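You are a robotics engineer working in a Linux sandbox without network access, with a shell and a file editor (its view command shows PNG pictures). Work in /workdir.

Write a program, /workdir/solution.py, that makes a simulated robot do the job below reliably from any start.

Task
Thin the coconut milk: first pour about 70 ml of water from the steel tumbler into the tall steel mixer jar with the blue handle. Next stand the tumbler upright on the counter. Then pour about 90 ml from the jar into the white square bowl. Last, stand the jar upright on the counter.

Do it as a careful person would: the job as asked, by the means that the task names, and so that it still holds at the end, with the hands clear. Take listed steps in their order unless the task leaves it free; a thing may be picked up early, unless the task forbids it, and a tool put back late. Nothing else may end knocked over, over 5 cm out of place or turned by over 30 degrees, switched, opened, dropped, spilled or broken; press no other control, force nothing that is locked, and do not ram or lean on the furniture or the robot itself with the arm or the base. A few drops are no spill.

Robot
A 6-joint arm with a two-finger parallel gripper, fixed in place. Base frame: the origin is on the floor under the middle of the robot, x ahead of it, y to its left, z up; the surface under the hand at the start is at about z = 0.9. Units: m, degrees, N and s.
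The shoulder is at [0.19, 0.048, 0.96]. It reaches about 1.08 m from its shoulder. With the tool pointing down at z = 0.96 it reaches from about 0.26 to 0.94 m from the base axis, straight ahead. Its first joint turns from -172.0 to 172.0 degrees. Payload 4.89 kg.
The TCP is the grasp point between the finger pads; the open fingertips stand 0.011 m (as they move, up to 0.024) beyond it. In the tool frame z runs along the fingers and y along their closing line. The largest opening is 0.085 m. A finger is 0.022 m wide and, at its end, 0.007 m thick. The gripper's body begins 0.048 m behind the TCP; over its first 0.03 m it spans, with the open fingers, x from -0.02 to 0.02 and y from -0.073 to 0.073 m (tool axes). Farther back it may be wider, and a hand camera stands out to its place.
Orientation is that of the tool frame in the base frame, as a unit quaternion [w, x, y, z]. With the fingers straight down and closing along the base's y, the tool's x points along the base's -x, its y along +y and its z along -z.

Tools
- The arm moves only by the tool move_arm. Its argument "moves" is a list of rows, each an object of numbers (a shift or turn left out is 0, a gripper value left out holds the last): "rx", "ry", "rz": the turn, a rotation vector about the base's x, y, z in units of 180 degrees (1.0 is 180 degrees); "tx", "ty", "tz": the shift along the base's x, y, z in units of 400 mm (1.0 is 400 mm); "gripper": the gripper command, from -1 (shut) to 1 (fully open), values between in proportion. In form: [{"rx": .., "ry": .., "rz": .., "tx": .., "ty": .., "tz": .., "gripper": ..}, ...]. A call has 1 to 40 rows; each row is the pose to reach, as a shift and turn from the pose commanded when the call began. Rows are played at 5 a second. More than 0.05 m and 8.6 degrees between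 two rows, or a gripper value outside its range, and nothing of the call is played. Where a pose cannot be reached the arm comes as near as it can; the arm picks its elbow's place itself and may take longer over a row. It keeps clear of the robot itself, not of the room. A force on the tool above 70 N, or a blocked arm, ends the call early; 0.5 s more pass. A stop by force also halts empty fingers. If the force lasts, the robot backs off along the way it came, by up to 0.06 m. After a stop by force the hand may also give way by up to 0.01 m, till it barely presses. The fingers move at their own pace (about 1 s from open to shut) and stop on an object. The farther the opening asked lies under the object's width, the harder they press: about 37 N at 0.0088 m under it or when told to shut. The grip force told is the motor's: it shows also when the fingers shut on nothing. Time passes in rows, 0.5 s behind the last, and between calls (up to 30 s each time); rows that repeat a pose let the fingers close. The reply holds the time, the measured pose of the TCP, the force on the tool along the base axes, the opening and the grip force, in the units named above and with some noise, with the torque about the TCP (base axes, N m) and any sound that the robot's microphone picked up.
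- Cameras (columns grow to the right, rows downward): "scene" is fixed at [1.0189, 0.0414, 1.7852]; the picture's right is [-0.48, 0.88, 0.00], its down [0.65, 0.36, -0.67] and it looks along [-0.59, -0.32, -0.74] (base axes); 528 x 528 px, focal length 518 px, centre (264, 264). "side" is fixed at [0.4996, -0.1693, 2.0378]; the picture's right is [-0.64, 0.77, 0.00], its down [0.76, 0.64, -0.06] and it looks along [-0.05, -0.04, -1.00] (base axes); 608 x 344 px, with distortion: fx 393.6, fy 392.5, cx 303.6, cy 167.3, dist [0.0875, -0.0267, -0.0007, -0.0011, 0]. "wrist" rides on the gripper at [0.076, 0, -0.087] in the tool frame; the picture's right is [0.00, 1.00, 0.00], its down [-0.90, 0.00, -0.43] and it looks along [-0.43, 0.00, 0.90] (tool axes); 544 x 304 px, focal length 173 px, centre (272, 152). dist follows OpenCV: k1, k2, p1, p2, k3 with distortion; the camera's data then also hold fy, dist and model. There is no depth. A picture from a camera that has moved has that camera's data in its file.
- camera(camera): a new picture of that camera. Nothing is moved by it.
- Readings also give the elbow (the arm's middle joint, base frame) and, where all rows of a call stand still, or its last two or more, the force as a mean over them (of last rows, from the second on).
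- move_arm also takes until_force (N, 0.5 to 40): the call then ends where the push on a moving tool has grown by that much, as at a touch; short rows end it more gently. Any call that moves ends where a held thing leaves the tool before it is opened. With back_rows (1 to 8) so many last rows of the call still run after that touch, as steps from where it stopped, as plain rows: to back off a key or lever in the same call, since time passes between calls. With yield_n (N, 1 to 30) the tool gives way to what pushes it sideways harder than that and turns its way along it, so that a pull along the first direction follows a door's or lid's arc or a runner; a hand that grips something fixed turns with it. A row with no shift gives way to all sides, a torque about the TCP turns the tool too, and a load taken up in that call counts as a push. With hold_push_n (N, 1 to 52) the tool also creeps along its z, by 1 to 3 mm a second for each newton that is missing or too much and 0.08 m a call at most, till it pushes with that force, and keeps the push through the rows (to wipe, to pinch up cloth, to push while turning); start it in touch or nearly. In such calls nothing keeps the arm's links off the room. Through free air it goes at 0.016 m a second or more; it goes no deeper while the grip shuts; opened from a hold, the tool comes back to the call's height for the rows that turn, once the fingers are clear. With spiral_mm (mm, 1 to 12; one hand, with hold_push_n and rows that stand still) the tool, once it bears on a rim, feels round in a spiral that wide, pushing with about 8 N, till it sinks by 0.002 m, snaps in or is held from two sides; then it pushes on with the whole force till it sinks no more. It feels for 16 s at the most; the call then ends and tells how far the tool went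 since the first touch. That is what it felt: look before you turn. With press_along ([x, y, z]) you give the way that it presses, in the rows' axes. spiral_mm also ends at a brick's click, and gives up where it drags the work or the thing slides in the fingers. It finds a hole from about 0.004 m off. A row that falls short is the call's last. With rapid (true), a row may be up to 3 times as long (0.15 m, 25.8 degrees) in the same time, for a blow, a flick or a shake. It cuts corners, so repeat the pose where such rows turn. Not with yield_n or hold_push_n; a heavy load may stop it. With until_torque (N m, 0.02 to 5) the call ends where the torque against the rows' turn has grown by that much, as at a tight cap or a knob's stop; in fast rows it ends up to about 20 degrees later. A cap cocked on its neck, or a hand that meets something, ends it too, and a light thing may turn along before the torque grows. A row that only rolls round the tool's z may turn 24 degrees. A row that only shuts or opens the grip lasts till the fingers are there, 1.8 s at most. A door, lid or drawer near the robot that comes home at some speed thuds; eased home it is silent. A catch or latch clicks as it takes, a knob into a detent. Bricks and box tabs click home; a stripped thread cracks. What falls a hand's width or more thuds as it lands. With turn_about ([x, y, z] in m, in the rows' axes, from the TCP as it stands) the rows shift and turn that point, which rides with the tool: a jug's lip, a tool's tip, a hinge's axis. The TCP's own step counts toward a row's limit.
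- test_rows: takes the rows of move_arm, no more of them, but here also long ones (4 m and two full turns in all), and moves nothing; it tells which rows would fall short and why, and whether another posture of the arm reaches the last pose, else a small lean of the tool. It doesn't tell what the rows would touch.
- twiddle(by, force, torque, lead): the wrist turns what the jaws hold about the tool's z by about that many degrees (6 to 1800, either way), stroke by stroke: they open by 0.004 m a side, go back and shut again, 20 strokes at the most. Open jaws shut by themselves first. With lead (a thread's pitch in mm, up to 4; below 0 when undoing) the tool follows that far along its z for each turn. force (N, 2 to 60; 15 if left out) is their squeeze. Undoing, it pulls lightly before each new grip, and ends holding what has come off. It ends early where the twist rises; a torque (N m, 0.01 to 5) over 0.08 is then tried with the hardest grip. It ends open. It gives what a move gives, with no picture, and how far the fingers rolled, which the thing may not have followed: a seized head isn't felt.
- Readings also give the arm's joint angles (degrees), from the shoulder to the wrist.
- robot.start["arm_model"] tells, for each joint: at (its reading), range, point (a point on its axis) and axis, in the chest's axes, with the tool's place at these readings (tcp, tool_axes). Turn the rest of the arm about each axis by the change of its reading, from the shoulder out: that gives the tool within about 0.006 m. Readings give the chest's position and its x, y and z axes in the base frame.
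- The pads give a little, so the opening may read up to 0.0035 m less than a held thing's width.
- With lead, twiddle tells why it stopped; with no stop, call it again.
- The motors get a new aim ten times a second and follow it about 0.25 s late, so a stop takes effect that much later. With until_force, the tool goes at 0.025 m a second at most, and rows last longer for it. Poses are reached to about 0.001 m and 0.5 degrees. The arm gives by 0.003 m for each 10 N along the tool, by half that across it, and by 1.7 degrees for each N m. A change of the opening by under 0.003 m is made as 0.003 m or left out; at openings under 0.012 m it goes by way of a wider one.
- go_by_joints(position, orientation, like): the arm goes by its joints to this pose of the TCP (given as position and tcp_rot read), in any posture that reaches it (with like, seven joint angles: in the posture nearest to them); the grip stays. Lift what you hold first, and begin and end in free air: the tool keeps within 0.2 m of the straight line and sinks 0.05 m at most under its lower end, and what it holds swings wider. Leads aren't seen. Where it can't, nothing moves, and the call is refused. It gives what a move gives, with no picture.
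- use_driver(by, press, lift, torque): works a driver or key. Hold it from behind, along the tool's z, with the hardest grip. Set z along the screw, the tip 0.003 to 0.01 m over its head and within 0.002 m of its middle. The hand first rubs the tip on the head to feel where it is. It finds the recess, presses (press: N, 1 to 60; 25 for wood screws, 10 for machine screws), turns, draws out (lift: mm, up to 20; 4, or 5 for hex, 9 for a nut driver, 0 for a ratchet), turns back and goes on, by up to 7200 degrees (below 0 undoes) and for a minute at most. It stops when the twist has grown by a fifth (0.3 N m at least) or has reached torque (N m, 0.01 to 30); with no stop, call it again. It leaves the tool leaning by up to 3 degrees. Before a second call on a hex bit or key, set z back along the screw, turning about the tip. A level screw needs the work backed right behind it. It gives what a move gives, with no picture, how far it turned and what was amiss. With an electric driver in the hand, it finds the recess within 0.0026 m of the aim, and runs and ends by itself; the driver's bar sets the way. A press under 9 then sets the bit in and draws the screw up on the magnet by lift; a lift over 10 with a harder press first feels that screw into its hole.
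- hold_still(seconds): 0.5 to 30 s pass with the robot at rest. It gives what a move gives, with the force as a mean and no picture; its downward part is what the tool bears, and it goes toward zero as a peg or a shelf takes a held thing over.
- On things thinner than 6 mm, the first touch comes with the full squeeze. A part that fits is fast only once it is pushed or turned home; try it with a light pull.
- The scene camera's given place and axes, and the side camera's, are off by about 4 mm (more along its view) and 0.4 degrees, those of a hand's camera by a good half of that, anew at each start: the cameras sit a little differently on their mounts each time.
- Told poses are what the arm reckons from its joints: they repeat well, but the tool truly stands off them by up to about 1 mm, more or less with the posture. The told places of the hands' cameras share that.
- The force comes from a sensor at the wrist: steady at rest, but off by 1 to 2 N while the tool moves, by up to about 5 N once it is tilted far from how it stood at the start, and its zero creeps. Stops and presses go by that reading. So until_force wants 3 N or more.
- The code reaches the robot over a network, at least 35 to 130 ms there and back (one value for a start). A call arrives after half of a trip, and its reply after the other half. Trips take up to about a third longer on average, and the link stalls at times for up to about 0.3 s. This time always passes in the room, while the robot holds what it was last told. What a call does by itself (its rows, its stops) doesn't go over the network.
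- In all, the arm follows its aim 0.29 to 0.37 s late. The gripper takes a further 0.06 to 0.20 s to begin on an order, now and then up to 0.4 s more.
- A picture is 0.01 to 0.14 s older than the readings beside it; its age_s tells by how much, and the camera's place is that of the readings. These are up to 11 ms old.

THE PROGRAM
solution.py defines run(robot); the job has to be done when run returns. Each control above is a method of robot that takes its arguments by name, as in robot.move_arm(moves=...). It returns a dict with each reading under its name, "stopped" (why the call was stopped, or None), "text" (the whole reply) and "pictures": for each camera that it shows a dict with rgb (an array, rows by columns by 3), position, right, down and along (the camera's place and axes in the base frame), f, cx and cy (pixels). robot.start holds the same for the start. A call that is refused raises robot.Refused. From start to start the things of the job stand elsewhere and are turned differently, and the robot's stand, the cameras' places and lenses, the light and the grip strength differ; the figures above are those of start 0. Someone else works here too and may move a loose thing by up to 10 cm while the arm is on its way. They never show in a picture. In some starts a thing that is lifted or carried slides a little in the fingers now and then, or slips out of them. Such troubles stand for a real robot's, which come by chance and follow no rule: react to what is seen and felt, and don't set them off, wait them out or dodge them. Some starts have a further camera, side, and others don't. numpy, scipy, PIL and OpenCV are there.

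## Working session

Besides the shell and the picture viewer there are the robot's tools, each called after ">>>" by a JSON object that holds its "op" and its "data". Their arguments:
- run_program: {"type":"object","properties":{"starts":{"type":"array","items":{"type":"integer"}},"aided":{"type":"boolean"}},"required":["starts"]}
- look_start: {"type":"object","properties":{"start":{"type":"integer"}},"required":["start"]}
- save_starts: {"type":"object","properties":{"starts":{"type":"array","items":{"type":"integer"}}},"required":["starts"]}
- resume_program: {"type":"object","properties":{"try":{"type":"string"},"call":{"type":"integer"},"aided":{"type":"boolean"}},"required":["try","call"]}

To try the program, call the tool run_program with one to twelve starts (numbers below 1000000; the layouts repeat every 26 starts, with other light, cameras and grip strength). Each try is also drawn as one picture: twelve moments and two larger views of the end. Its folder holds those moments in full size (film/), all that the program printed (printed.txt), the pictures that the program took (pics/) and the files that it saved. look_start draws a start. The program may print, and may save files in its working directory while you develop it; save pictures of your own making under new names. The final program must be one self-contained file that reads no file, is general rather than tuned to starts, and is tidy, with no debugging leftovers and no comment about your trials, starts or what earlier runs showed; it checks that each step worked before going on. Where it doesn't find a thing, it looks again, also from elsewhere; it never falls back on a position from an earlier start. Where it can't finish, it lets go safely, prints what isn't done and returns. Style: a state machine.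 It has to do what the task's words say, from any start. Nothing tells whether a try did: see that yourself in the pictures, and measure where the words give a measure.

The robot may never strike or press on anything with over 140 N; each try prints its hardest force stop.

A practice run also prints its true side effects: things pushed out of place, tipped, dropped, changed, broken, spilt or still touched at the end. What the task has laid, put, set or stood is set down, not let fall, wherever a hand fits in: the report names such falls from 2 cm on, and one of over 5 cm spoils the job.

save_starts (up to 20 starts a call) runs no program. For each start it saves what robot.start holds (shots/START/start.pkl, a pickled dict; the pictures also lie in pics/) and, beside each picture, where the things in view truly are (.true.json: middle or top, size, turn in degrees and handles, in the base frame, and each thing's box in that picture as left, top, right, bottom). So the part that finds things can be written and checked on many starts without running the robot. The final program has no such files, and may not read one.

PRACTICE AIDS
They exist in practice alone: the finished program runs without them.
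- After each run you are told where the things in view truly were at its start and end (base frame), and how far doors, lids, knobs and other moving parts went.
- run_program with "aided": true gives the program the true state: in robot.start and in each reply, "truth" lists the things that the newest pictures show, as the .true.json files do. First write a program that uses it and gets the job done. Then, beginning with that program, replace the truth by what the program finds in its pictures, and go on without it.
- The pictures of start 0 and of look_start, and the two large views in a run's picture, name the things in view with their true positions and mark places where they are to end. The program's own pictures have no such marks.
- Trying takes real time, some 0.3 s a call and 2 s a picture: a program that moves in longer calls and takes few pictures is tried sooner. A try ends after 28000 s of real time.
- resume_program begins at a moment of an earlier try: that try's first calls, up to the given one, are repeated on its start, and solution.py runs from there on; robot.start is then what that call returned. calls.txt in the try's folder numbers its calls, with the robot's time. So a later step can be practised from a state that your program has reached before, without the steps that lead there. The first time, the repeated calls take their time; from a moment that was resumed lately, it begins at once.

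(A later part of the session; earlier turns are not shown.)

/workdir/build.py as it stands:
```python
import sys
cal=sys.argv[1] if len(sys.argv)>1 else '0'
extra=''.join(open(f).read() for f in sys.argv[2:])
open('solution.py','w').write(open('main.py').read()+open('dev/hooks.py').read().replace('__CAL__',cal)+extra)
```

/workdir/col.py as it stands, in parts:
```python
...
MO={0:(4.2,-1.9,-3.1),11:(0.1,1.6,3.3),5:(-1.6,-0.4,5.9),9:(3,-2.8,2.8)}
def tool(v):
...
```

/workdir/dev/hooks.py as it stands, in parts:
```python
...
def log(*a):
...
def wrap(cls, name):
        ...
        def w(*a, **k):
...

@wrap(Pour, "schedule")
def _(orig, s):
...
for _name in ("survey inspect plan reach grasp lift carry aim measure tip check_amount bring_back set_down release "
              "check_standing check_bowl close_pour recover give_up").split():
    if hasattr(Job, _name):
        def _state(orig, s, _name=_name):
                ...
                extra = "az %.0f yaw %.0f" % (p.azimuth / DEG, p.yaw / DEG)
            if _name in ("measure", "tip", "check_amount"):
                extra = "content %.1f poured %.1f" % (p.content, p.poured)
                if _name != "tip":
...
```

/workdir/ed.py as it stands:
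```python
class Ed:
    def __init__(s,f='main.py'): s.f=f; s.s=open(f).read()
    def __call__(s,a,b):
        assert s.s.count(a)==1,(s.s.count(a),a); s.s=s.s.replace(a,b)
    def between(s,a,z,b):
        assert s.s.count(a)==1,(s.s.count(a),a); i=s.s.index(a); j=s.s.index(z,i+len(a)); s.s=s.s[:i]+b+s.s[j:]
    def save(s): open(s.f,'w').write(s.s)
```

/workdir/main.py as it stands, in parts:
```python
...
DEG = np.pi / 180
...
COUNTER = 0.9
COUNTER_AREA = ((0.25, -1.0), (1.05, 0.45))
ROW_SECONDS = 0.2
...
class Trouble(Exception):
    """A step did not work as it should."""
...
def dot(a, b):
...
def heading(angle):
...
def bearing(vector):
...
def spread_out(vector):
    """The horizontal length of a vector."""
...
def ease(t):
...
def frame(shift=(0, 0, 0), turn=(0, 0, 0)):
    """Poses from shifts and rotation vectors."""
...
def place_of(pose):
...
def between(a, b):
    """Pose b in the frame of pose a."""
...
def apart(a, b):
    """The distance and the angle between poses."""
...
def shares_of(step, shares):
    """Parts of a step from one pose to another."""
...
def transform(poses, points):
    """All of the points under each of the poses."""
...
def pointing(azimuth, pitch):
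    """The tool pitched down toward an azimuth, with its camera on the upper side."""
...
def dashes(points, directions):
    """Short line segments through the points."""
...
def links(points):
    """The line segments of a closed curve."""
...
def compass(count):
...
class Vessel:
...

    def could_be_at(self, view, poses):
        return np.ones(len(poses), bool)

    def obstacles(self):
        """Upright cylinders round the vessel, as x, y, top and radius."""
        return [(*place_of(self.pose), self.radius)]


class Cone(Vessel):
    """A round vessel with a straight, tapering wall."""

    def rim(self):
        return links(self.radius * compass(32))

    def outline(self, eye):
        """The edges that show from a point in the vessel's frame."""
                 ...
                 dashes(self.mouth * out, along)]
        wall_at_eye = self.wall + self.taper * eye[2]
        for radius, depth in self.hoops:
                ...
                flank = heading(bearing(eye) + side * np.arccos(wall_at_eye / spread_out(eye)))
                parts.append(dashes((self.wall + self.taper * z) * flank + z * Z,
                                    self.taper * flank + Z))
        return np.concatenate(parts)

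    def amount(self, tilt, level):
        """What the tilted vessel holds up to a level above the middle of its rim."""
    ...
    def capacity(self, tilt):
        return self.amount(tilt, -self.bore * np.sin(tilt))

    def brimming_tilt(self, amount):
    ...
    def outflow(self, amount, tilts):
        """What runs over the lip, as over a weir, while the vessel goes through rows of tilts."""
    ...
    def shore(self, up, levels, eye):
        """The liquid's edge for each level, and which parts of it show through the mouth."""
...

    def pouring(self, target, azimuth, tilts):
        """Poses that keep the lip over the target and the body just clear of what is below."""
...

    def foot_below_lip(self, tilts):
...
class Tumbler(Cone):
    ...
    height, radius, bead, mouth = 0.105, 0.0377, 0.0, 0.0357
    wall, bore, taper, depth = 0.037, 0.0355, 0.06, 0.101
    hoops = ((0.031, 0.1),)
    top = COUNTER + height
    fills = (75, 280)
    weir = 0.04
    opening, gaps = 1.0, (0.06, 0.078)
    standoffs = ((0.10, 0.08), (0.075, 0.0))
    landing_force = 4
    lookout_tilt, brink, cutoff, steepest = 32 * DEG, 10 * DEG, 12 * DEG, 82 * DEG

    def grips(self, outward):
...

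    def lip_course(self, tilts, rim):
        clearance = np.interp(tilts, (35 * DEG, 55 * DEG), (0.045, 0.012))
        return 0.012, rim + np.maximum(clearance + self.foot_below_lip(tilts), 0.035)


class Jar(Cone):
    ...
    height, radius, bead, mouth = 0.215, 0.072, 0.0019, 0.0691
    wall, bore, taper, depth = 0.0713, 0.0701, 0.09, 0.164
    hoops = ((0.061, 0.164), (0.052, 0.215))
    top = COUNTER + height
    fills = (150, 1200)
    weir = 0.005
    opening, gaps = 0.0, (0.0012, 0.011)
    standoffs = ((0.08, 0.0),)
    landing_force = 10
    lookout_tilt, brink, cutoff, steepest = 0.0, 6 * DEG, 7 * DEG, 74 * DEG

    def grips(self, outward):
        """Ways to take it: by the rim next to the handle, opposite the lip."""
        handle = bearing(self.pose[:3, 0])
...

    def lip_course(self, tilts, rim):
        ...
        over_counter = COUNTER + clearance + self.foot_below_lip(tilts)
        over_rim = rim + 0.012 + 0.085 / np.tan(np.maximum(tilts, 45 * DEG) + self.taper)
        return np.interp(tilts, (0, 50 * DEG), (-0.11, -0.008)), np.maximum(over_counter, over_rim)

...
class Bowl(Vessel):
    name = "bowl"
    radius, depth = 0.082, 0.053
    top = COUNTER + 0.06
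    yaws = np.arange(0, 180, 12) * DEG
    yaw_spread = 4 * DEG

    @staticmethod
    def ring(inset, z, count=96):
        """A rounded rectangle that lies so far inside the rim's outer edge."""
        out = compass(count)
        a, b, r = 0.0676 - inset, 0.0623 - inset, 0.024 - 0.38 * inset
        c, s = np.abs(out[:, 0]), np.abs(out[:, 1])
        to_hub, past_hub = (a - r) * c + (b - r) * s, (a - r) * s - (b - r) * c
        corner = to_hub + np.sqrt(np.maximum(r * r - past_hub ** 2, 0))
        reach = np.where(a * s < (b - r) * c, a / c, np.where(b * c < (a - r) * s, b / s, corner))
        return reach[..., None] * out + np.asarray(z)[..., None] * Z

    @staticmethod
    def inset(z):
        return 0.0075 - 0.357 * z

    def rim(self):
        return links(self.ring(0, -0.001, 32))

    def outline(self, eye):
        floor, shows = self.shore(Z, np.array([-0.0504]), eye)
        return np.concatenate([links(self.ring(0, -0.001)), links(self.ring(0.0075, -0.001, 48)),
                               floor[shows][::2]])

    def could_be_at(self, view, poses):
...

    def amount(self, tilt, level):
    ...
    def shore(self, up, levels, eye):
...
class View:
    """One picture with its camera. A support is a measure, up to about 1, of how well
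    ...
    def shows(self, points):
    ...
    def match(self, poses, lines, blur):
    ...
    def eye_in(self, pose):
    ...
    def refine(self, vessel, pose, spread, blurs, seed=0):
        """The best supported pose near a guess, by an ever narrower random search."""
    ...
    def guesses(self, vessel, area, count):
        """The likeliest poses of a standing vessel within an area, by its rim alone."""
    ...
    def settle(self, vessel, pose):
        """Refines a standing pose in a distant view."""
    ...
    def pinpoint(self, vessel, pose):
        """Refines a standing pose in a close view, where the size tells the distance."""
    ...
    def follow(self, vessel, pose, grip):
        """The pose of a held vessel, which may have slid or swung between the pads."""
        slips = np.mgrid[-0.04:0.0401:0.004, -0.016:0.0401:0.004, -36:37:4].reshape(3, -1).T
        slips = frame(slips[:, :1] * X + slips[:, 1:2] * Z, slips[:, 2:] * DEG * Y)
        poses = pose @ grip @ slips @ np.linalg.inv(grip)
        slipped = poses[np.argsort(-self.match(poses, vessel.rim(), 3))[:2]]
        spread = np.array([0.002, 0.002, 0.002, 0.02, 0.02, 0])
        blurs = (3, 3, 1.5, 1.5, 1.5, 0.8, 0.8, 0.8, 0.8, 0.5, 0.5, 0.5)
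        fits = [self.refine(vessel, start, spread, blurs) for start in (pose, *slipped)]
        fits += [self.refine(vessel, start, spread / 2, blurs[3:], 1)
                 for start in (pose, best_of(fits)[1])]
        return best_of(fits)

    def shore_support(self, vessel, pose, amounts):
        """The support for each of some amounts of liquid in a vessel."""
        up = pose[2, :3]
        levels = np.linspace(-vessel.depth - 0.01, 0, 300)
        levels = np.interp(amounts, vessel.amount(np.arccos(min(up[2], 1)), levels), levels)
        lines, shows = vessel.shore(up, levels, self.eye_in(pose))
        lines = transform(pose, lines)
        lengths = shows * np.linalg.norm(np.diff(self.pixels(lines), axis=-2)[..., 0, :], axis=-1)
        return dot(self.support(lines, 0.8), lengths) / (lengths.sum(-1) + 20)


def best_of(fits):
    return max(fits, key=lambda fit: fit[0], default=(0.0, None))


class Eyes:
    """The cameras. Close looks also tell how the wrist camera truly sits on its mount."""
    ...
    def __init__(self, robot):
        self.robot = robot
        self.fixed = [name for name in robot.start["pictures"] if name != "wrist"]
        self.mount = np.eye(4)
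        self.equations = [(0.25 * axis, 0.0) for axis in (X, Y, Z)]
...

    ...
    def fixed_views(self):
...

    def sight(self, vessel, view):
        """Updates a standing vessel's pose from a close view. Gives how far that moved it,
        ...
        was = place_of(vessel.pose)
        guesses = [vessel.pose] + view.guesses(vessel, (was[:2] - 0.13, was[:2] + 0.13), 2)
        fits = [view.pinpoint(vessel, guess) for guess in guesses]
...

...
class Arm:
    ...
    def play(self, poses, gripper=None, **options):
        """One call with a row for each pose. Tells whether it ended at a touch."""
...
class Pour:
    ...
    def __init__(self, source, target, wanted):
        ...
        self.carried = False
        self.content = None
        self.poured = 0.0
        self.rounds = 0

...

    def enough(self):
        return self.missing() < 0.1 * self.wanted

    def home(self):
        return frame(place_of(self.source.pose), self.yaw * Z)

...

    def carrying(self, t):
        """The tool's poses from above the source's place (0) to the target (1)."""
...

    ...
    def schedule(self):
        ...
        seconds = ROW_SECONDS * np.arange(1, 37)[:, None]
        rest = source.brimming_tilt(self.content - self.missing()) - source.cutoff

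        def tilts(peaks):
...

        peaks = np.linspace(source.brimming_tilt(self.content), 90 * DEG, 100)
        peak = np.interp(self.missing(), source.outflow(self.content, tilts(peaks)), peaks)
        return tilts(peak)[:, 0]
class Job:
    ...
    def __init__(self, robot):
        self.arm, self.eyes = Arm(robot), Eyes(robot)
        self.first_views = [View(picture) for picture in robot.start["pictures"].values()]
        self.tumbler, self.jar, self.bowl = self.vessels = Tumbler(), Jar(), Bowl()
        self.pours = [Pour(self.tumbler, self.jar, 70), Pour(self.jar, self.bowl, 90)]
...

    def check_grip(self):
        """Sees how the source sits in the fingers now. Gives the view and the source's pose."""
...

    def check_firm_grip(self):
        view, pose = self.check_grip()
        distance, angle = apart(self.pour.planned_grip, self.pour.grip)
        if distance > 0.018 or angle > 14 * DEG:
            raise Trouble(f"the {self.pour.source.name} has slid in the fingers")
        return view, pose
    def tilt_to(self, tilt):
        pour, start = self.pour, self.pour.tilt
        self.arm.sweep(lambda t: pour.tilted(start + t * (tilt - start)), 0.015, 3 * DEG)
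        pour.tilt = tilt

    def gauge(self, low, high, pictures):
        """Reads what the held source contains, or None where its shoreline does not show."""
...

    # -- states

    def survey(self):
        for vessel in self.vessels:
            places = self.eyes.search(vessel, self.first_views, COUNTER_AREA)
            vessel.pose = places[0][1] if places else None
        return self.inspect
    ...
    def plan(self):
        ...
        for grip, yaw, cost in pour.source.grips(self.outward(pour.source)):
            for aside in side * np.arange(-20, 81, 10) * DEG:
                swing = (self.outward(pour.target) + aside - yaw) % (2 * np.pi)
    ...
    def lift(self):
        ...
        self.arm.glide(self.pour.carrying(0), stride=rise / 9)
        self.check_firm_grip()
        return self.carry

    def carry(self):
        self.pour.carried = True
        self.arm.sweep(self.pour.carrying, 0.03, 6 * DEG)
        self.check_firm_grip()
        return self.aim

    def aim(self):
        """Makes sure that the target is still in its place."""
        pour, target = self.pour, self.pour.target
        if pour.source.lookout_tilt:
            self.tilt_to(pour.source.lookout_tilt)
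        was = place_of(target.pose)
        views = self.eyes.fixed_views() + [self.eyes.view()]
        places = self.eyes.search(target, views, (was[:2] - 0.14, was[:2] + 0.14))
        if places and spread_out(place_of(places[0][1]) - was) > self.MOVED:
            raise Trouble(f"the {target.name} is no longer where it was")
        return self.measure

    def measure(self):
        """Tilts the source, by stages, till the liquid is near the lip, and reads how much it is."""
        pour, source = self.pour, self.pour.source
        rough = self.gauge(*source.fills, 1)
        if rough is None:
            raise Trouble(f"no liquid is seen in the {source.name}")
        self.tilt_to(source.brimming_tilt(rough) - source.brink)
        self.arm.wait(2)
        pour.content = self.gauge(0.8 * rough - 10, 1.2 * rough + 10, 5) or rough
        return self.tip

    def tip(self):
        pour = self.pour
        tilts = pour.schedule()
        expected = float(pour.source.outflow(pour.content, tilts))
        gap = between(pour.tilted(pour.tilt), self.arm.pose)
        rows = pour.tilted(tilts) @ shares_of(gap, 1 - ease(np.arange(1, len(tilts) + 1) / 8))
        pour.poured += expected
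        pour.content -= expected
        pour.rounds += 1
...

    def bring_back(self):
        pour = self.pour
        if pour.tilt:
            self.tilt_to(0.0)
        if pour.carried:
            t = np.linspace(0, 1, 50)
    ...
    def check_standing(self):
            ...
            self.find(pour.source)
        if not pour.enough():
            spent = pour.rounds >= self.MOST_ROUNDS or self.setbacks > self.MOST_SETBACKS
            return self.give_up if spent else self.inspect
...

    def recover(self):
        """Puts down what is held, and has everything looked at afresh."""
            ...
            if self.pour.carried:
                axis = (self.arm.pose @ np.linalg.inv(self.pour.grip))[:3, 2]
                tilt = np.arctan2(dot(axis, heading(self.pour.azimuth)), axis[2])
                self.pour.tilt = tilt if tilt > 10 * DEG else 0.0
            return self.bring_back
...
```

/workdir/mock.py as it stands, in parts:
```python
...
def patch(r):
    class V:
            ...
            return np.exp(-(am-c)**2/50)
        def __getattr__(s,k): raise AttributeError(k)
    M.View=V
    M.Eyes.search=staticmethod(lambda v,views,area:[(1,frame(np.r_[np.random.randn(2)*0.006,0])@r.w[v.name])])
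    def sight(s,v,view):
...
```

View /workdir/view/a.png

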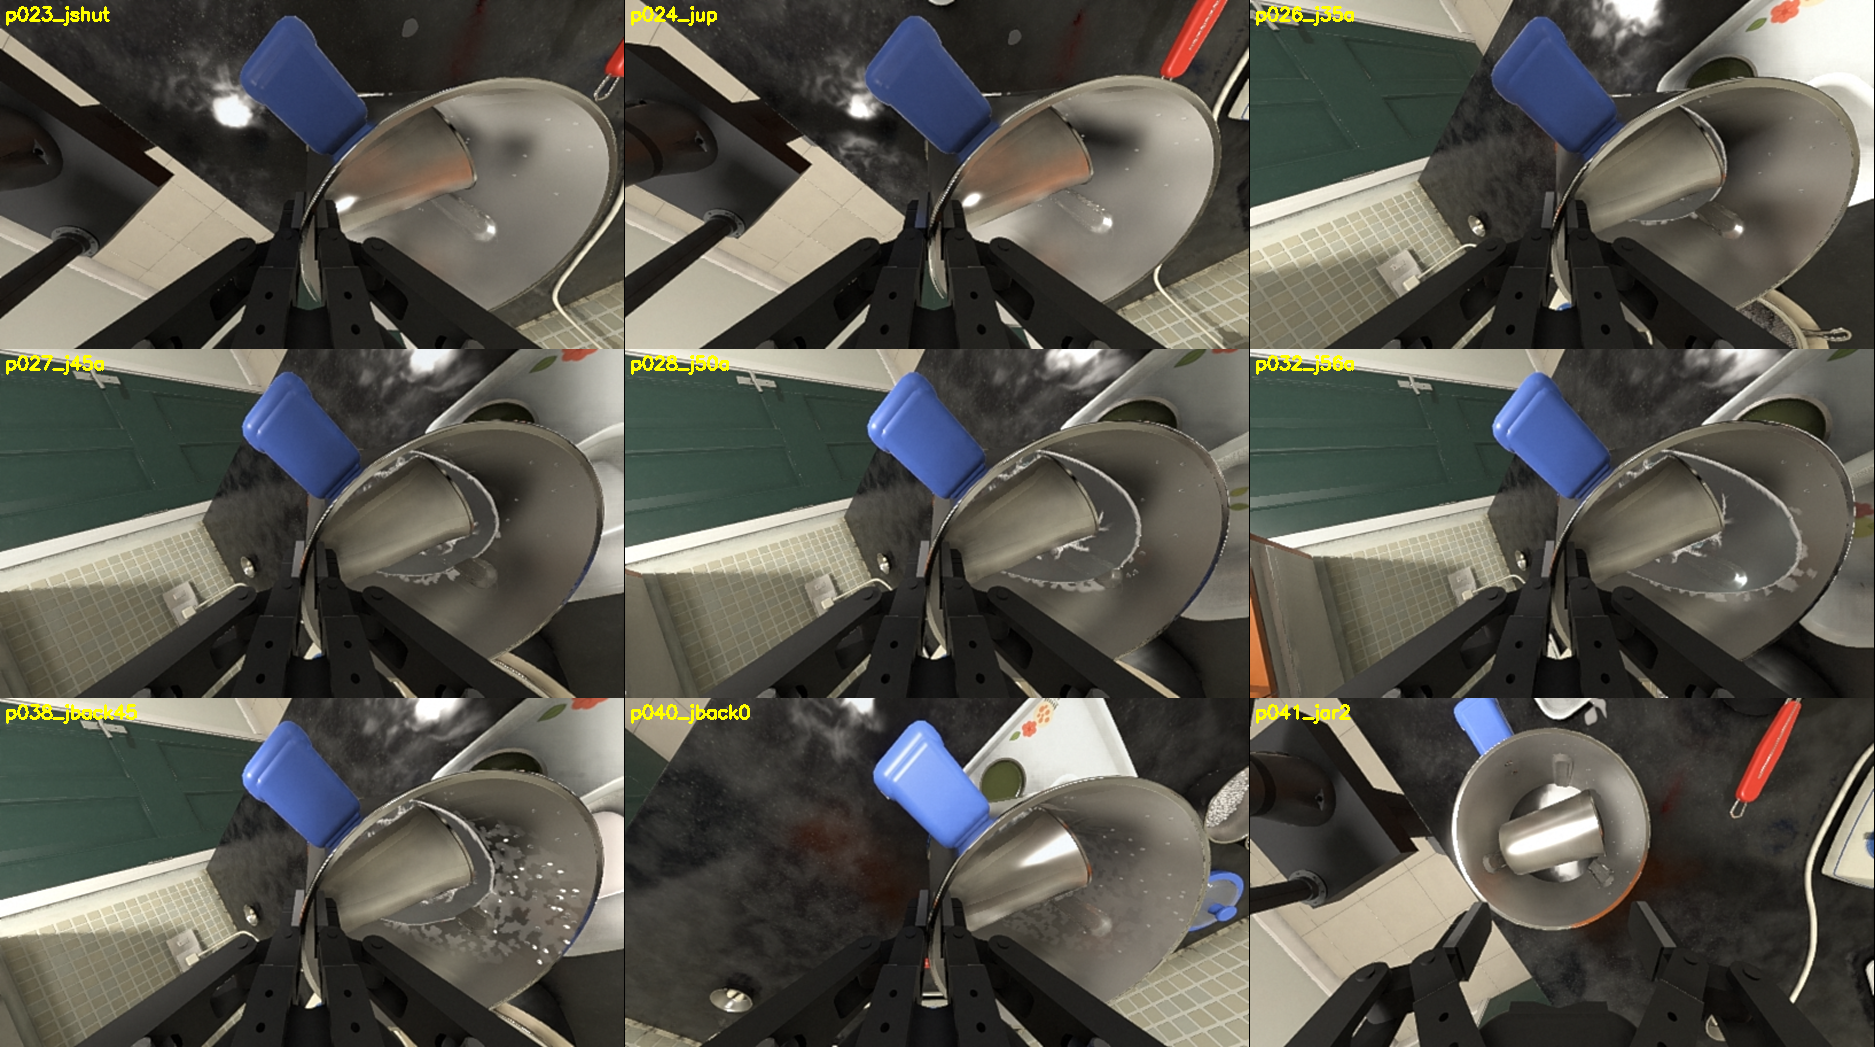

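```bash
cd /workdir; cat > t4.py <<'EOF'
from col import *
s=9; m=frame(np.array(MO[s])*1e-3); ims=[];labs=[]
for n in ('jshut','jup','j20a','j35a','j45a'):
    v=load(f'runs/010_start9/p*_{n}.pkl',m)
    if n=='jshut':
        ves=Jar(); p=tpose(v.T,ves); T=tool(v); grip=between(frame(place_of(p),bearing(place_of(p)-place_of(T))*Z),T)
    e=tool(v)@np.linalg.inv(grip)
    sup,p=v.follow(ves,e,grip); grip=between(p,tool(v)); print(n,sup,v.match(e,ves.outline(v.eye_in(e)),0.5))
    if n in('j35a','j45a'): ims.append(draw(v,[outl(v,ves,p)],3)); labs.append(n)
sheet(ims,1,labs)
EOF
python3 t4.py
```

```text
jshut 0.3806733191013336 0.11097688
jup 0.4009592533111572 0.112251185
j20a 0.4113481342792511 0.060140934
j35a 0.42493537068367004 0.1895447
j45a 0.43019968271255493 0.15287594
```

View /workdir/view/a.png

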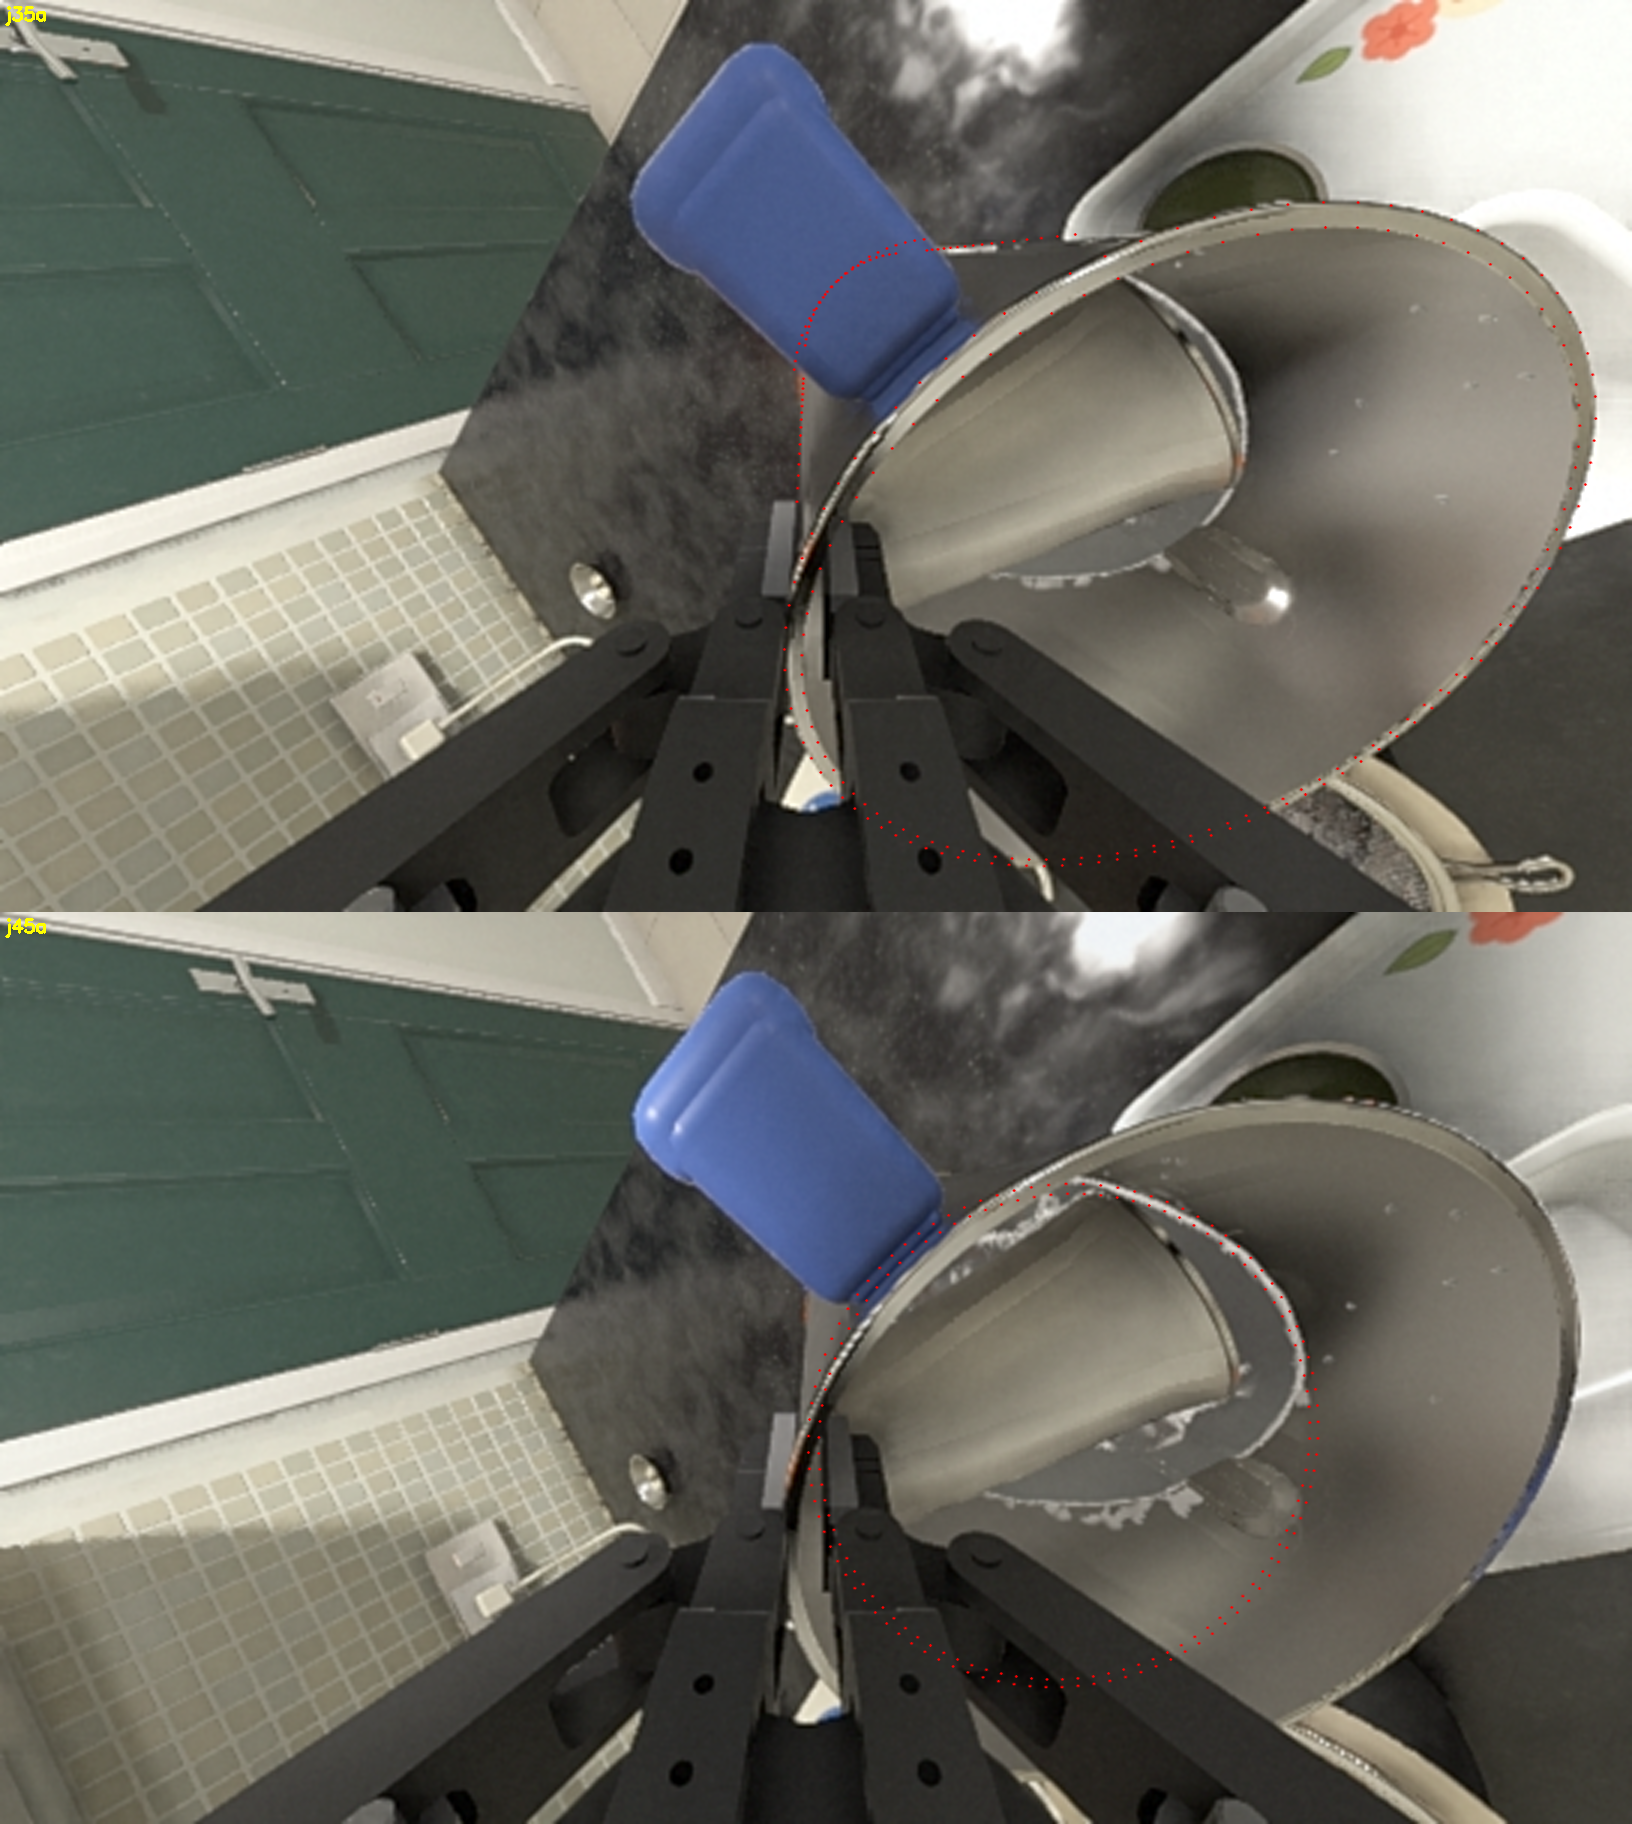

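```bash
cd /workdir; python3 - <<'EOF'
from ed import Ed
rep=Ed()
# vessels
rep('''        return self.amount(tilt, -self.bore * np.sin(tilt))''','''        return self.amount(tilt, -self.mouth * np.sin(tilt))''')
rep('''    def pouring(self, target, azimuth, tilts):''','''    def hides(self, eye, points):
        """Which points lie behind the vessel, all in its frame."""
        way = eye + np.linspace(0, 1, 60)[:, None, None] * (points - eye)
        within = (way[..., 2] < 0.003) & (way[..., 2] > -self.height)
        return (within & (spread_out(way) < self.radius + 0.002)).any(0)

    def pouring(self, target, azimuth, tilts):''')
rep('''        wall_at_eye = self.wall + self.taper * eye[2]''','''        wall_at_eye = self.wall + self.slope * eye[2]''')
rep('''                parts.append(dashes((self.wall + self.taper * z) * flank + z * Z,
                                    self.taper * flank + Z))''','''                parts.append(dashes((self.wall + self.slope * z) * flank + z * Z,
                                    self.slope * flank + Z))''')
rep('''    """A round vessel with a straight, tapering wall."""
''','''    """A round vessel. From the rim down, its outer radius (wall) narrows by slope and its inner
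    radius (bore) by taper. Hoops are circles that show on the outside, as radius and depth."""
''')
rep('''    wall, bore, taper, depth = 0.037, 0.0355, 0.06, 0.101
''','''    wall, slope = 0.037, 0.06
    bore, taper, depth = 0.0328, 0.02, 0.102
''')
rep('''    wall, bore, taper, depth = 0.0713, 0.0701, 0.09, 0.164
''','''    wall, slope = 0.0713, 0.09
    bore, taper, depth = 0.0695, 0.076, 0.157
''')
rep('''    weir = 0.04
''','''    weir, film = 0.04, 3
''')
rep('''    weir = 0.005
''','''    weir, film = 0.005, 3
''')
rep("np.maximum(tilts, 45 * DEG) + self.taper)","np.maximum(tilts, 45 * DEG) + self.slope)")
rep('''    lookout_tilt, brink, cutoff, steepest = 32 * DEG, 10 * DEG, 12 * DEG, 82 * DEG
''','''    gauge_tilt, brink, cutoff, steepest = 22 * DEG, 7 * DEG, 12 * DEG, 80 * DEG
    asides = np.arange(-60, 121, 10) * DEG
''')
rep('''    lookout_tilt, brink, cutoff, steepest = 0.0, 6 * DEG, 7 * DEG, 74 * DEG
''','''    gauge_tilt, brink, cutoff, steepest = 0.0, 6 * DEG, 7 * DEG, 71 * DEG
    asides = np.arange(-20, 81, 10) * DEG
''')
rep('''        return 0.012, rim + np.maximum(clearance + self.foot_below_lip(tilts), 0.035)''',
'''        ahead = np.interp(tilts, (30 * DEG, 50 * DEG), (-0.025, 0.012))
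        return ahead, rim + np.maximum(clearance + self.foot_below_lip(tilts), 0.035)''')
rep.between('''        """Ways to take it: by the rim next''','''    def lip_course''','''        """Ways to take it: by the rim, opposite the lip and next to the handle, which is
        best out of the camera's view."""
        handle, ways = bearing(self.pose[:3, 0]), []
        on_wall = frame((-0.066, 0, -0.024)) @ pointing(0, 85.5 * DEG)
        for side, lean, beside in itertools.product((-90, 90), (-10, 0, 15, 30), (-45, 45)):
            grip = on_wall @ frame(turn=side * DEG * Z) @ frame(turn=lean * DEG * Y)
            in_view = grip[1, 0] * beside > 0
            ways.append((grip, handle + (180 + beside) * DEG, abs(lean) / 50 + 0.3 * in_view))
        return ways

''')
rep('''    radius, depth = 0.082, 0.053
    top = COUNTER + 0.06
''','''    radius, depth = 0.082, 0.054
    top = COUNTER + 0.058
    content = 0.0
''')
rep('''        floor, shows = self.shore(Z, np.array([-0.0504]), eye)
''','''        floor, shows = self.shore(Z, self.level(0, [max(self.content, 18)]), eye)
''')
rep('''    def could_be_at(self, view, poses):
        return np.ones(len(poses), bool)
''','''    def could_be_at(self, view, poses):
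        return np.ones(len(poses), bool)

    def level(self, tilt, amounts):
        levels = np.linspace(-self.depth - 0.01, 0, 300)
        return np.interp(amounts, self.amount(tilt, levels), levels)
''')
rep('''        levels = np.linspace(-vessel.depth - 0.01, 0, 300)
        levels = np.interp(amounts, vessel.amount(np.arccos(min(up[2], 1)), levels), levels)
''','''        levels = vessel.level(np.arccos(min(up[2], 1)), amounts)
''')
# follow
rep.between('''        """The pose of a held vessel, which may''','''    def shore_support''','''        """The pose of a held vessel, which may have slid or swung between the pads."""
        def merit(fit):
            distance, angle = apart(pose, fit[1])
            return fit[0] - 2.5 * distance - 0.2 * angle

        slips = np.mgrid[-0.044:0.0441:0.004, -0.016:0.0401:0.004, -36:37:4].reshape(3, -1).T
        slips = frame(slips[:, :1] * X + slips[:, 1:2] * Z, slips[:, 2:] * DEG * Y)
        poses = pose @ grip @ slips @ np.linalg.inv(grip)
        poses = poses[between(poses, pose @ grip)[:, 2, 3] < 0.012]
        slipped = poses[np.argsort(-self.match(poses, vessel.rim(), 3))[:2]]
        spread = np.array([0.002, 0.002, 0.002, 0.02, 0.02, 0])
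        blurs = (3, 3, 1.5, 1.5, 1.5, 0.8, 0.8, 0.8, 0.8, 0.5, 0.5, 0.5)
        fits = [self.refine(vessel, start, spread, blurs) for start in (pose, *slipped)]
        fits += [self.refine(vessel, start, spread / 2, blurs[3:], 1)
                 for start in (pose, max(fits, key=merit)[1])]
        return max(fits, key=merit)

    def misses(self, vessel, held, held_pose):
        """Tells whether a vessel's rim is absent where it should show beside a held one."""
        rim = transform(vessel.pose, vessel.rim(96))
        behind = held.hides(self.eye_in(held_pose), transform(np.linalg.inv(held_pose), rim[:, 0]))
        free = self.shows(rim[:, 0]) & ~behind
        shifts = frame(np.mgrid[-8:9, -8:9, 0:1].reshape(3, -1).T / 1000)
        return free.mean() > 0.25 and self.match(shifts, rim[free], 0.8).max() < 0.35

''')
rep('''    def rim(self):
        return links(self.radius * compass(32))''','''    def rim(self, count=32):
        return links(self.radius * compass(count))''')
rep('''    def rim(self):
        return links(self.ring(0, -0.001, 32))''','''    def rim(self, count=32):
        return links(self.ring(0, -0.001, count))''')
# eyes
rep('''        self.fixed = [name for name in robot.start["pictures"] if name != "wrist"]
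''','''        self.first = {name: View(picture) for name, picture in robot.start["pictures"].items()}
        self.fixed = [name for name in self.first if name != "wrist"]
''')
rep.between('''    @staticmethod
    def search(''','''    def sight(''','''    @staticmethod
    def appraise(vessel, views, guess):
        """How well distant views agree on a standing vessel near a guess, and its pose there."""
        fits = [view.settle(vessel, guess) for view in views if view.shows(place_of(guess))]
        return sum(max(support - 0.2, -0.05) for support, _ in fits), best_of(fits)[1]

    def search(self, vessel, views, area):
        """Merit and pose for the places in an area where a vessel may stand, the best first."""
        places = [self.appraise(vessel, views, guess)
                  for view in views for guess in view.guesses(vessel, area, 3)]
        return sorted((place for place in places if place[0] > 0.05), key=lambda place: -place[0])

    def shows_elsewhere(self, vessel):
        """Tells whether the fixed cameras see a vessel best in a place where it newly appears."""
        for merit, pose in self.search(vessel, self.fixed_views(), vessel.surroundings())[:1]:
            if spread_out(place_of(pose) - place_of(vessel.pose)) > 0.025:
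                before, _ = self.appraise(vessel, [self.first[name] for name in self.fixed], pose)
                return merit > max(before, 0.1) + 0.1
        return False

''')
rep('''        guesses = [vessel.pose] + view.guesses(vessel, (was[:2] - 0.13, was[:2] + 0.13), 2)''',
'''        guesses = [vessel.pose] + view.guesses(vessel, vessel.surroundings(), 2)''')
rep('''    def obstacles(self):
        """Upright cylinders''','''    def surroundings(self):
        """The area within which someone may have moved it."""
        return place_of(self.pose)[:2] + np.array([[-0.13], [0.13]])

    def obstacles(self):
        """Upright cylinders''')
# job
rep('''        self.first_views = [View(picture) for picture in robot.start["pictures"].values()]
''','''        self.resting_pose = self.arm.pose
''')
rep("self.eyes.search(vessel, self.first_views, COUNTER_AREA)","self.eyes.search(vessel, self.eyes.first.values(), COUNTER_AREA)")
rep("side * np.arange(-20, 81, 10) * DEG","side * pour.source.asides")
rep('''        self.content = None
        self.poured = 0.0
''','''        self.content = None
        self.poured = 0.0
''')
rep('''        return self.missing() < 0.1 * self.wanted
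''','''        return self.missing() < self.source.slack
''')
rep("weir, film = 0.04, 3","weir, film, slack = 0.04, 3, 8")
rep("weir, film = 0.005, 3","weir, film, slack = 0.005, 3, 11")
rep('''        rest = source.brimming_tilt(self.content - self.missing()) - source.cutoff
''','''        wanted = self.missing() + (0 if self.rounds else source.film)
        rest = source.brimming_tilt(self.content - wanted) - source.cutoff
''')
rep("np.interp(self.missing(), source.outflow","np.interp(wanted, source.outflow")
rep.between('''    def gauge(self, low''','''    # -- states''','''    def gauge(self, low, high):
        """Reads what the held source contains, or None where its shoreline does not show."""
        amounts = np.arange(max(low, 5), high, 0.5)
        for _ in range(2):
            self.arm.wait(2)
            view, pose = self.check_grip()
            views = [view, self.eyes.view(), self.eyes.view()]
            supports = np.array([v.shore_support(self.pour.source, pose, amounts) for v in views])
            readings = amounts[supports.argmax(1)]
            if np.ptp(readings) < 0.03 * readings.mean():
                break
        return float(np.median(readings)) if supports.max(1).mean() > 0.15 else None

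''')
rep.between('''        self.check_firm_grip()
        return self.aim''','''    def bring_back''','''        self.check_firm_grip()
        return self.measure

    def measure(self):
        pour, source = self.pour, self.pour.source
        self.tilt_to(source.gauge_tilt)
        known = pour.content
        pour.content = self.gauge(*((known - 40, known + 40) if known else source.fills)) or known
        if pour.content is None:
            raise Trouble(f"no liquid is seen in the {source.name}")
        return self.aim

    def aim(self):
        """Tilts till the liquid is near the lip, and makes sure that the target is still below."""
        pour, source, target = self.pour, self.pour.source, self.pour.target
        moved = self.eyes.shows_elsewhere(target)
        if not moved:
            self.tilt_to(source.brimming_tilt(pour.content) - source.brink)
            view, pose = self.check_firm_grip()
            moved = view.misses(target, source, pose)
        if moved:
            raise Trouble(f"the {target.name} is no longer where it was")
        return self.tip

    def tip(self):
        pour = self.pour
        tilts = pour.schedule()
        gap = between(pour.tilted(pour.tilt), self.arm.pose)
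        rows = pour.tilted(tilts) @ shares_of(gap, 1 - ease(np.arange(1, len(tilts) + 1) / 8))
        pour.book(pour.content - float(pour.source.outflow(pour.content, tilts)))
        pour.poured -= 0 if pour.rounds else pour.source.film
        pour.rounds += 1
        self.arm.play(rows)
        pour.tilt = tilts[-1]
        return self.check_amount

    def check_amount(self):
        """Reads what is left in the source. The bowl is better read by itself, later on."""
        pour = self.pour
        self.check_grip()
        self.tilt_to(pour.source.gauge_tilt)
        pour.book(self.gauge(pour.content - 45, pour.content + pour.poured + 10) or pour.content)
        again = pour.target is self.jar and not pour.enough() and pour.rounds < self.MOST_ROUNDS
        return self.aim if again else self.bring_back

''')
rep('''    def home(self):''','''    def book(self, left):
        self.poured += self.content - left
        self.content = left

    def home(self):''')
rep('''        self.arm.sweep(lambda t: pour.tilted(start + t * (tilt - start)), 0.015, 3 * DEG)
        pour.tilt = tilt
''','''        if tilt != start:
            self.arm.sweep(lambda t: pour.tilted(start + t * (tilt - start)), 0.018, 3.5 * DEG)
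            pour.tilt = tilt
''')
rep('''        if pour.tilt:
            self.tilt_to(0.0)
''','''        self.tilt_to(0.0)
''')
rep('''        self.check_grip()
        self.arm.glide(frame(0.012 * Z) @ pour.home() @ pour.grip)
        if not self.arm.feel_down(0.03, pour.source.landing_force):
''','''        height = 0.012 if self.see_grip() else 0.05
        self.arm.glide(frame(height * Z) @ pour.home() @ pour.grip)
        if not self.arm.feel_down(height + 0.02, pour.source.landing_force):
''')
rep.between('''    def check_grip(self):''','''    def check_firm_grip''','''    def see_grip(self):
        """Sees how the source sits in the fingers. Gives the view and the source's pose, or None."""
        pour = self.pour
        if not self.holding():
            raise Trouble(f"the {pour.source.name} is not in the fingers")
        for _ in range(2):
            view = self.eyes.view()
            expected = self.arm.pose @ np.linalg.inv(pour.grip)
            support, pose = view.follow(pour.source, expected, pour.grip)
            if support > 0.25:
                pour.grip = between(pose, self.arm.pose)
                return view, pose
        return None

    def check_grip(self):
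        seen = self.see_grip()
        if not seen:
            raise Trouble(f"the {self.pour.source.name} is not seen in the fingers")
        return seen

''')
rep.between('''        if not pour.enough():
            spent =''','''    def recover(self)''','''        return self.check_bowl if pour.target is self.bowl and pour.rounds else self.review

    def check_bowl(self):
        pour, bowl = self.pour, self.bowl
        bowl.content = pour.poured
        view = self.confirm(bowl) or self.confirm(bowl, 1)
        if view:
            amounts = np.arange(0, 250, 0.5)
            supports = view.shore_support(bowl, view.pinpoint(bowl, bowl.pose)[1], amounts)
            if supports.max() > 0.3:
                pour.poured = bowl.content = 0.75 * amounts[supports.argmax()] + 0.25 * pour.poured
        return self.review

    def review(self):
        pour = self.pour
        if not pour.enough():
            spent = pour.rounds >= self.MOST_ROUNDS or self.setbacks > self.MOST_SETBACKS
            return self.give_up if spent else self.inspect
        print(f"Poured about {pour.poured:.0f} ml from the {pour.source.name} into the "
              f"{pour.target.name}; the {pour.source.name} stands upright.")
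        self.pours.pop(0)
        return self.inspect if self.pours else self.retire

    def retire(self):
        self.arm.travel(self.resting_pose, self.obstacles())

''')
rep('''        for vessel in self.vessels:
            vessel.inspected = False
''','''        if not self.pours:
            return None
        for vessel in self.vessels:
            vessel.inspected = False
''')
rep.save()
rep=Ed('mock.py')
rep("M.Eyes.search=staticmethod(lambda v,views,area:[(1,frame(np.r_[np.random.randn(2)*0.006,0])@r.w[v.name])])","M.Eyes.search=lambda s,v,views,area:[(1,frame(np.r_[np.random.uniform(-1,1,2)*0.01,0])@r.w[v.name])]")
rep("        def __getattr__","        def misses(s,*a): return False\n        def pinpoint(s,v,p): return 1,p\n        def __getattr__")
rep("jar=580","jar=510")
rep.save()
rep=Ed('dev/hooks.py')
rep("close_pour","review retire")
rep('''@wrap(Pour, "schedule")''','''@wrap(View, "misses")
def _(orig, s, vessel, held, held_pose):
    rim = transform(vessel.pose, vessel.rim(96))
    behind = held.hides(s.eye_in(held_pose), transform(np.linalg.inv(held_pose), rim[:, 0]))
    free = s.shows(rim[:, 0]) & ~behind
    shifts = frame(np.mgrid[-8:9, -8:9, 0:1].reshape(3, -1).T / 1000)
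    m = s.match(shifts, rim[free], 0.8) if free.any() else np.zeros(1)
    log("#%d misses free %.2f sup %.2f" % (s.n, free.mean(), m.max()), place_of(shifts[m.argmax()]))
    return orig(s, vessel, held, held_pose)


@wrap(Eyes, "search")
def _(orig, s, vessel, views, area):
    r = orig(s, vessel, views, area)
    log("search", vessel.name, [(round(m, 2), place_of(p)[:2].round(3).tolist()) for m, p in r[:4]])
    return r


@wrap(Pour, "schedule")''')
rep.save()
EOF
cat > t5.py <<'EOF'
from main import *
def run(v,content,start,peak,rest):
    seconds = ROW_SECONDS * np.arange(1, 37)
    up = start + (peak - start) * ease((seconds / 5) ** 0.7); t=(up + (rest - peak) * ease((seconds - 5.8) / 1.4))*DEG
    return content-v.outflow(content,t)
T,J=Tumbler(),Jar()
print('cap T',[(a,round(float(T.capacity(a*DEG)))) for a in (22,45,51.4,57.5,63.4,69.5)])
print('cap J',[(a,round(float(J.capacity(a*DEG)))) for a in (60,61.6,63.5,63.8,66.07)])
for T.weir in (0.01,0.02,0.03,0.04,0.08): print('T',T.weir,run(T,169,45.2,69.68,56))
for J.weir in (0.005,0.01,0.015,0.02,0.04): print('J',J.weir,run(J,515,53.8,66.07,57.3))
EOF
python3 t5.py; python3 mock.py 0 1 2 3 4 5 6 7 8 9 10 11 12 13 14 15
```

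```text
cap T [(22, 276), (45, 207), (51.4, 178), (57.5, 143), (63.4, 104), (69.5, 66)]
cap J [(60, 551), (61.6, 500), (63.5, 442), (63.8, 433), (66.07, 367)]
T 0.01 92.11022539739072
T 0.02 81.7757766499474
T 0.03 77.46192736444871
T 0.04 75.07658699455868
T 0.08 71.03065560619413
J 0.005 420.48346359885625
J 0.01 400.9641907156433
J 0.015 392.3833784053407
J 0.02 387.4866098574969
J 0.04 378.86988193557755
0 t 137 calls 37 pics 37 cpu 0.8 ['tumbler az   20 turn    2 strain 0.71', 'jar az   49 turn   89 strain 0.20'] []
1 t 140 calls 38 pics 37 cpu 0.7 ['tumbler az  -20 turn    5 strain 0.41', 'jar az   60 turn   32 strain 0.61'] []
2 t 149 calls 38 pics 37 cpu 0.7 ['tumbler az    4 turn   18 strain 1.00', 'jar az   49 turn  101 strain 0.20'] []
3 t 148 calls 39 pics 37 cpu 0.7 ['tumbler az  -18 turn    6 strain 0.37', 'jar az   20 turn   50 strain 0.51'] []
4 t 144 calls 38 pics 37 cpu 0.7 ['tumbler az  -63 turn   39 strain 0.68', 'jar az   44 turn   51 strain 0.56'] []
5 t 148 calls 38 pics 37 cpu 0.7 ['tumbler az    7 turn   -1 strain 0.80', 'jar az   43 turn   68 strain 0.14'] []
6 t 148 calls 38 pics 37 cpu 0.6 ['tumbler az   -8 turn   12 strain 0.42', 'jar az   64 turn  146 strain 1.28'] []
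7 t 142 calls 38 pics 37 cpu 0.7 ['tumbler az   17 turn   -9 strain 0.75', 'jar az   49 turn  -86 strain 0.20'] []
8 t 146 calls 39 pics 37 cpu 0.7 ['tumbler az   -2 turn   11 strain 0.76', 'jar az   24 turn   34 strain 0.34'] []
9 t 143 calls 38 pics 37 cpu 0.7 ['tumbler az  -18 turn   14 strain 0.48', 'jar az   49 turn   90 strain 0.20'] []
10 t 142 calls 38 pics 37 cpu 0.7 ['tumbler az   -5 turn    8 strain 0.38', 'jar az   57 turn  -37 strain 1.28'] []
11 t 134 calls 38 pics 37 cpu 0.7 ['tumbler az   21 turn   -1 strain 0.79', 'jar az   43 turn   -3 strain 0.14'] []
12 t 142 calls 38 pics 37 cpu 0.6 ['tumbler az  -16 turn   17 strain 0.62', 'jar az   49 turn   85 strain 0.20'] []
13 t 152 calls 39 pics 37 cpu 0.5 ['tumbler az  -14 turn    1 strain 0.33', 'jar az   46 turn  -88 strain 1.41'] []
14 t 142 calls 38 pics 35 cpu 0.5 ['tumbler az   10 turn    2 strain 0.72', 'jar az   43 turn   77 strain 0.14'] []
15 t 145 calls 39 pics 37 cpu 0.5 ['tumbler az  -18 turn   -0 strain 0.51', 'jar az   24 turn   45 strain 0.34'] []
```

```bash
cd /workdir; python3 - <<'EOF'
from ed import Ed
rep=Ed()
rep("weir, film, slack = 0.04, 3, 8","weir, film, gauge_error = 0.02, 3, 0")
rep("weir, film, slack = 0.005, 3, 11","weir, film, gauge_error = 0.011, 2, 16")
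rep('''    def enough(self):
        return self.missing() < self.source.slack
''','''    def enough(self, doubt=0):
        return self.missing() < 0.12 * self.wanted + doubt
''')
rep('''    def book(self, left):
        self.poured += self.content - left
        self.content = left

''','')
rep('''        self.content = None
        self.poured = 0.0
''','''        self.full = self.content = None
        self.poured = 0.0
''')
rep('''    def carrying(self, t):''','''    def tilt_at(self, tool):
        axis = (tool @ np.linalg.inv(self.grip))[:3, 2]
        return np.arctan2(dot(axis, heading(self.azimuth)), axis[2])

    def carrying(self, t):''')
rep.between('''        self.check_firm_grip()
        return self.measure''','''    def aim(self)''','''        self.check_firm_grip()
        return self.measure if self.pour.content is None else self.aim

    def measure(self):
        """Reads what the source holds, and so how much has left it."""
        pour, source = self.pour, self.pour.source
        self.tilt_to(source.gauge_tilt)
        span = (pour.full - 1.6 * pour.wanted, pour.full + 15) if pour.full else source.fills
        left = self.gauge(*span) or pour.content
        if left is None:
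            raise Trouble(f"no liquid is seen in the {source.name}")
        pour.full, pour.content = pour.full or left, pour.content or left
        pour.poured = pour.full - left - source.film if pour.rounds else 0.0
        done = pour.enough(source.gauge_error) or pour.rounds >= self.MOST_ROUNDS
        return self.bring_back if done else self.aim

''')
rep.between('''    def tip(self):''','''    def bring_back''','''    def tip(self):
        pour = self.pour
        tilts, content = pour.schedule(), pour.content
        gap = between(pour.tilted(pour.tilt), self.arm.pose)
        pour.content, pour.rounds = None, pour.rounds + 1
        self.arm.play(pour.tilted(tilts) @ shares_of(gap, 1 - ease(np.arange(len(tilts)) / 8)))
        pour.tilt = tilts[-1]
        self.check_grip()
        swing = pour.tilt_at(self.arm.pose) - pour.tilt
        pour.content = content - float(pour.source.outflow(content, tilts + swing))
        return self.measure

''')
rep('''                axis = (self.arm.pose @ np.linalg.inv(self.pour.grip))[:3, 2]
                tilt = np.arctan2(dot(axis, heading(self.pour.azimuth)), axis[2])
''','''                tilt = self.pour.tilt_at(self.arm.pose)
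''')
rep('''                pour.poured = bowl.content = 0.75 * amounts[supports.argmax()] + 0.25 * pour.poured
''','''                bowl.content = 0.75 * amounts[supports.argmax()] + 0.25 * pour.poured
                pour.full += bowl.content - pour.poured
                pour.poured = bowl.content
''')
rep.save()
rep=Ed('dev/hooks.py')
rep('''extra = "content %.1f poured %.1f" % (p.content, p.poured)''','''extra = "full %.1f model %.1f poured %.1f" % (p.full, p.content, p.poured)''')
rep('''("measure", "tip", "check_amount")''','''("measure", "tip", "check_bowl")''')
rep.save()
EOF
python3 mock.py 0 1 9; python3 build.py 0
```

```text
0 t 137 calls 37 pics 37 cpu 0.6 ['tumbler az   20 turn    2 strain 0.71', 'jar az   49 turn   89 strain 0.20'] []
1 t 140 calls 38 pics 37 cpu 0.5 ['tumbler az  -20 turn    5 strain 0.41', 'jar az   60 turn   32 strain 0.61'] []
9 t 143 calls 38 pics 37 cpu 0.5 ['tumbler az  -18 turn   14 strain 0.48', 'jar az   49 turn   90 strain 0.20'] []
```

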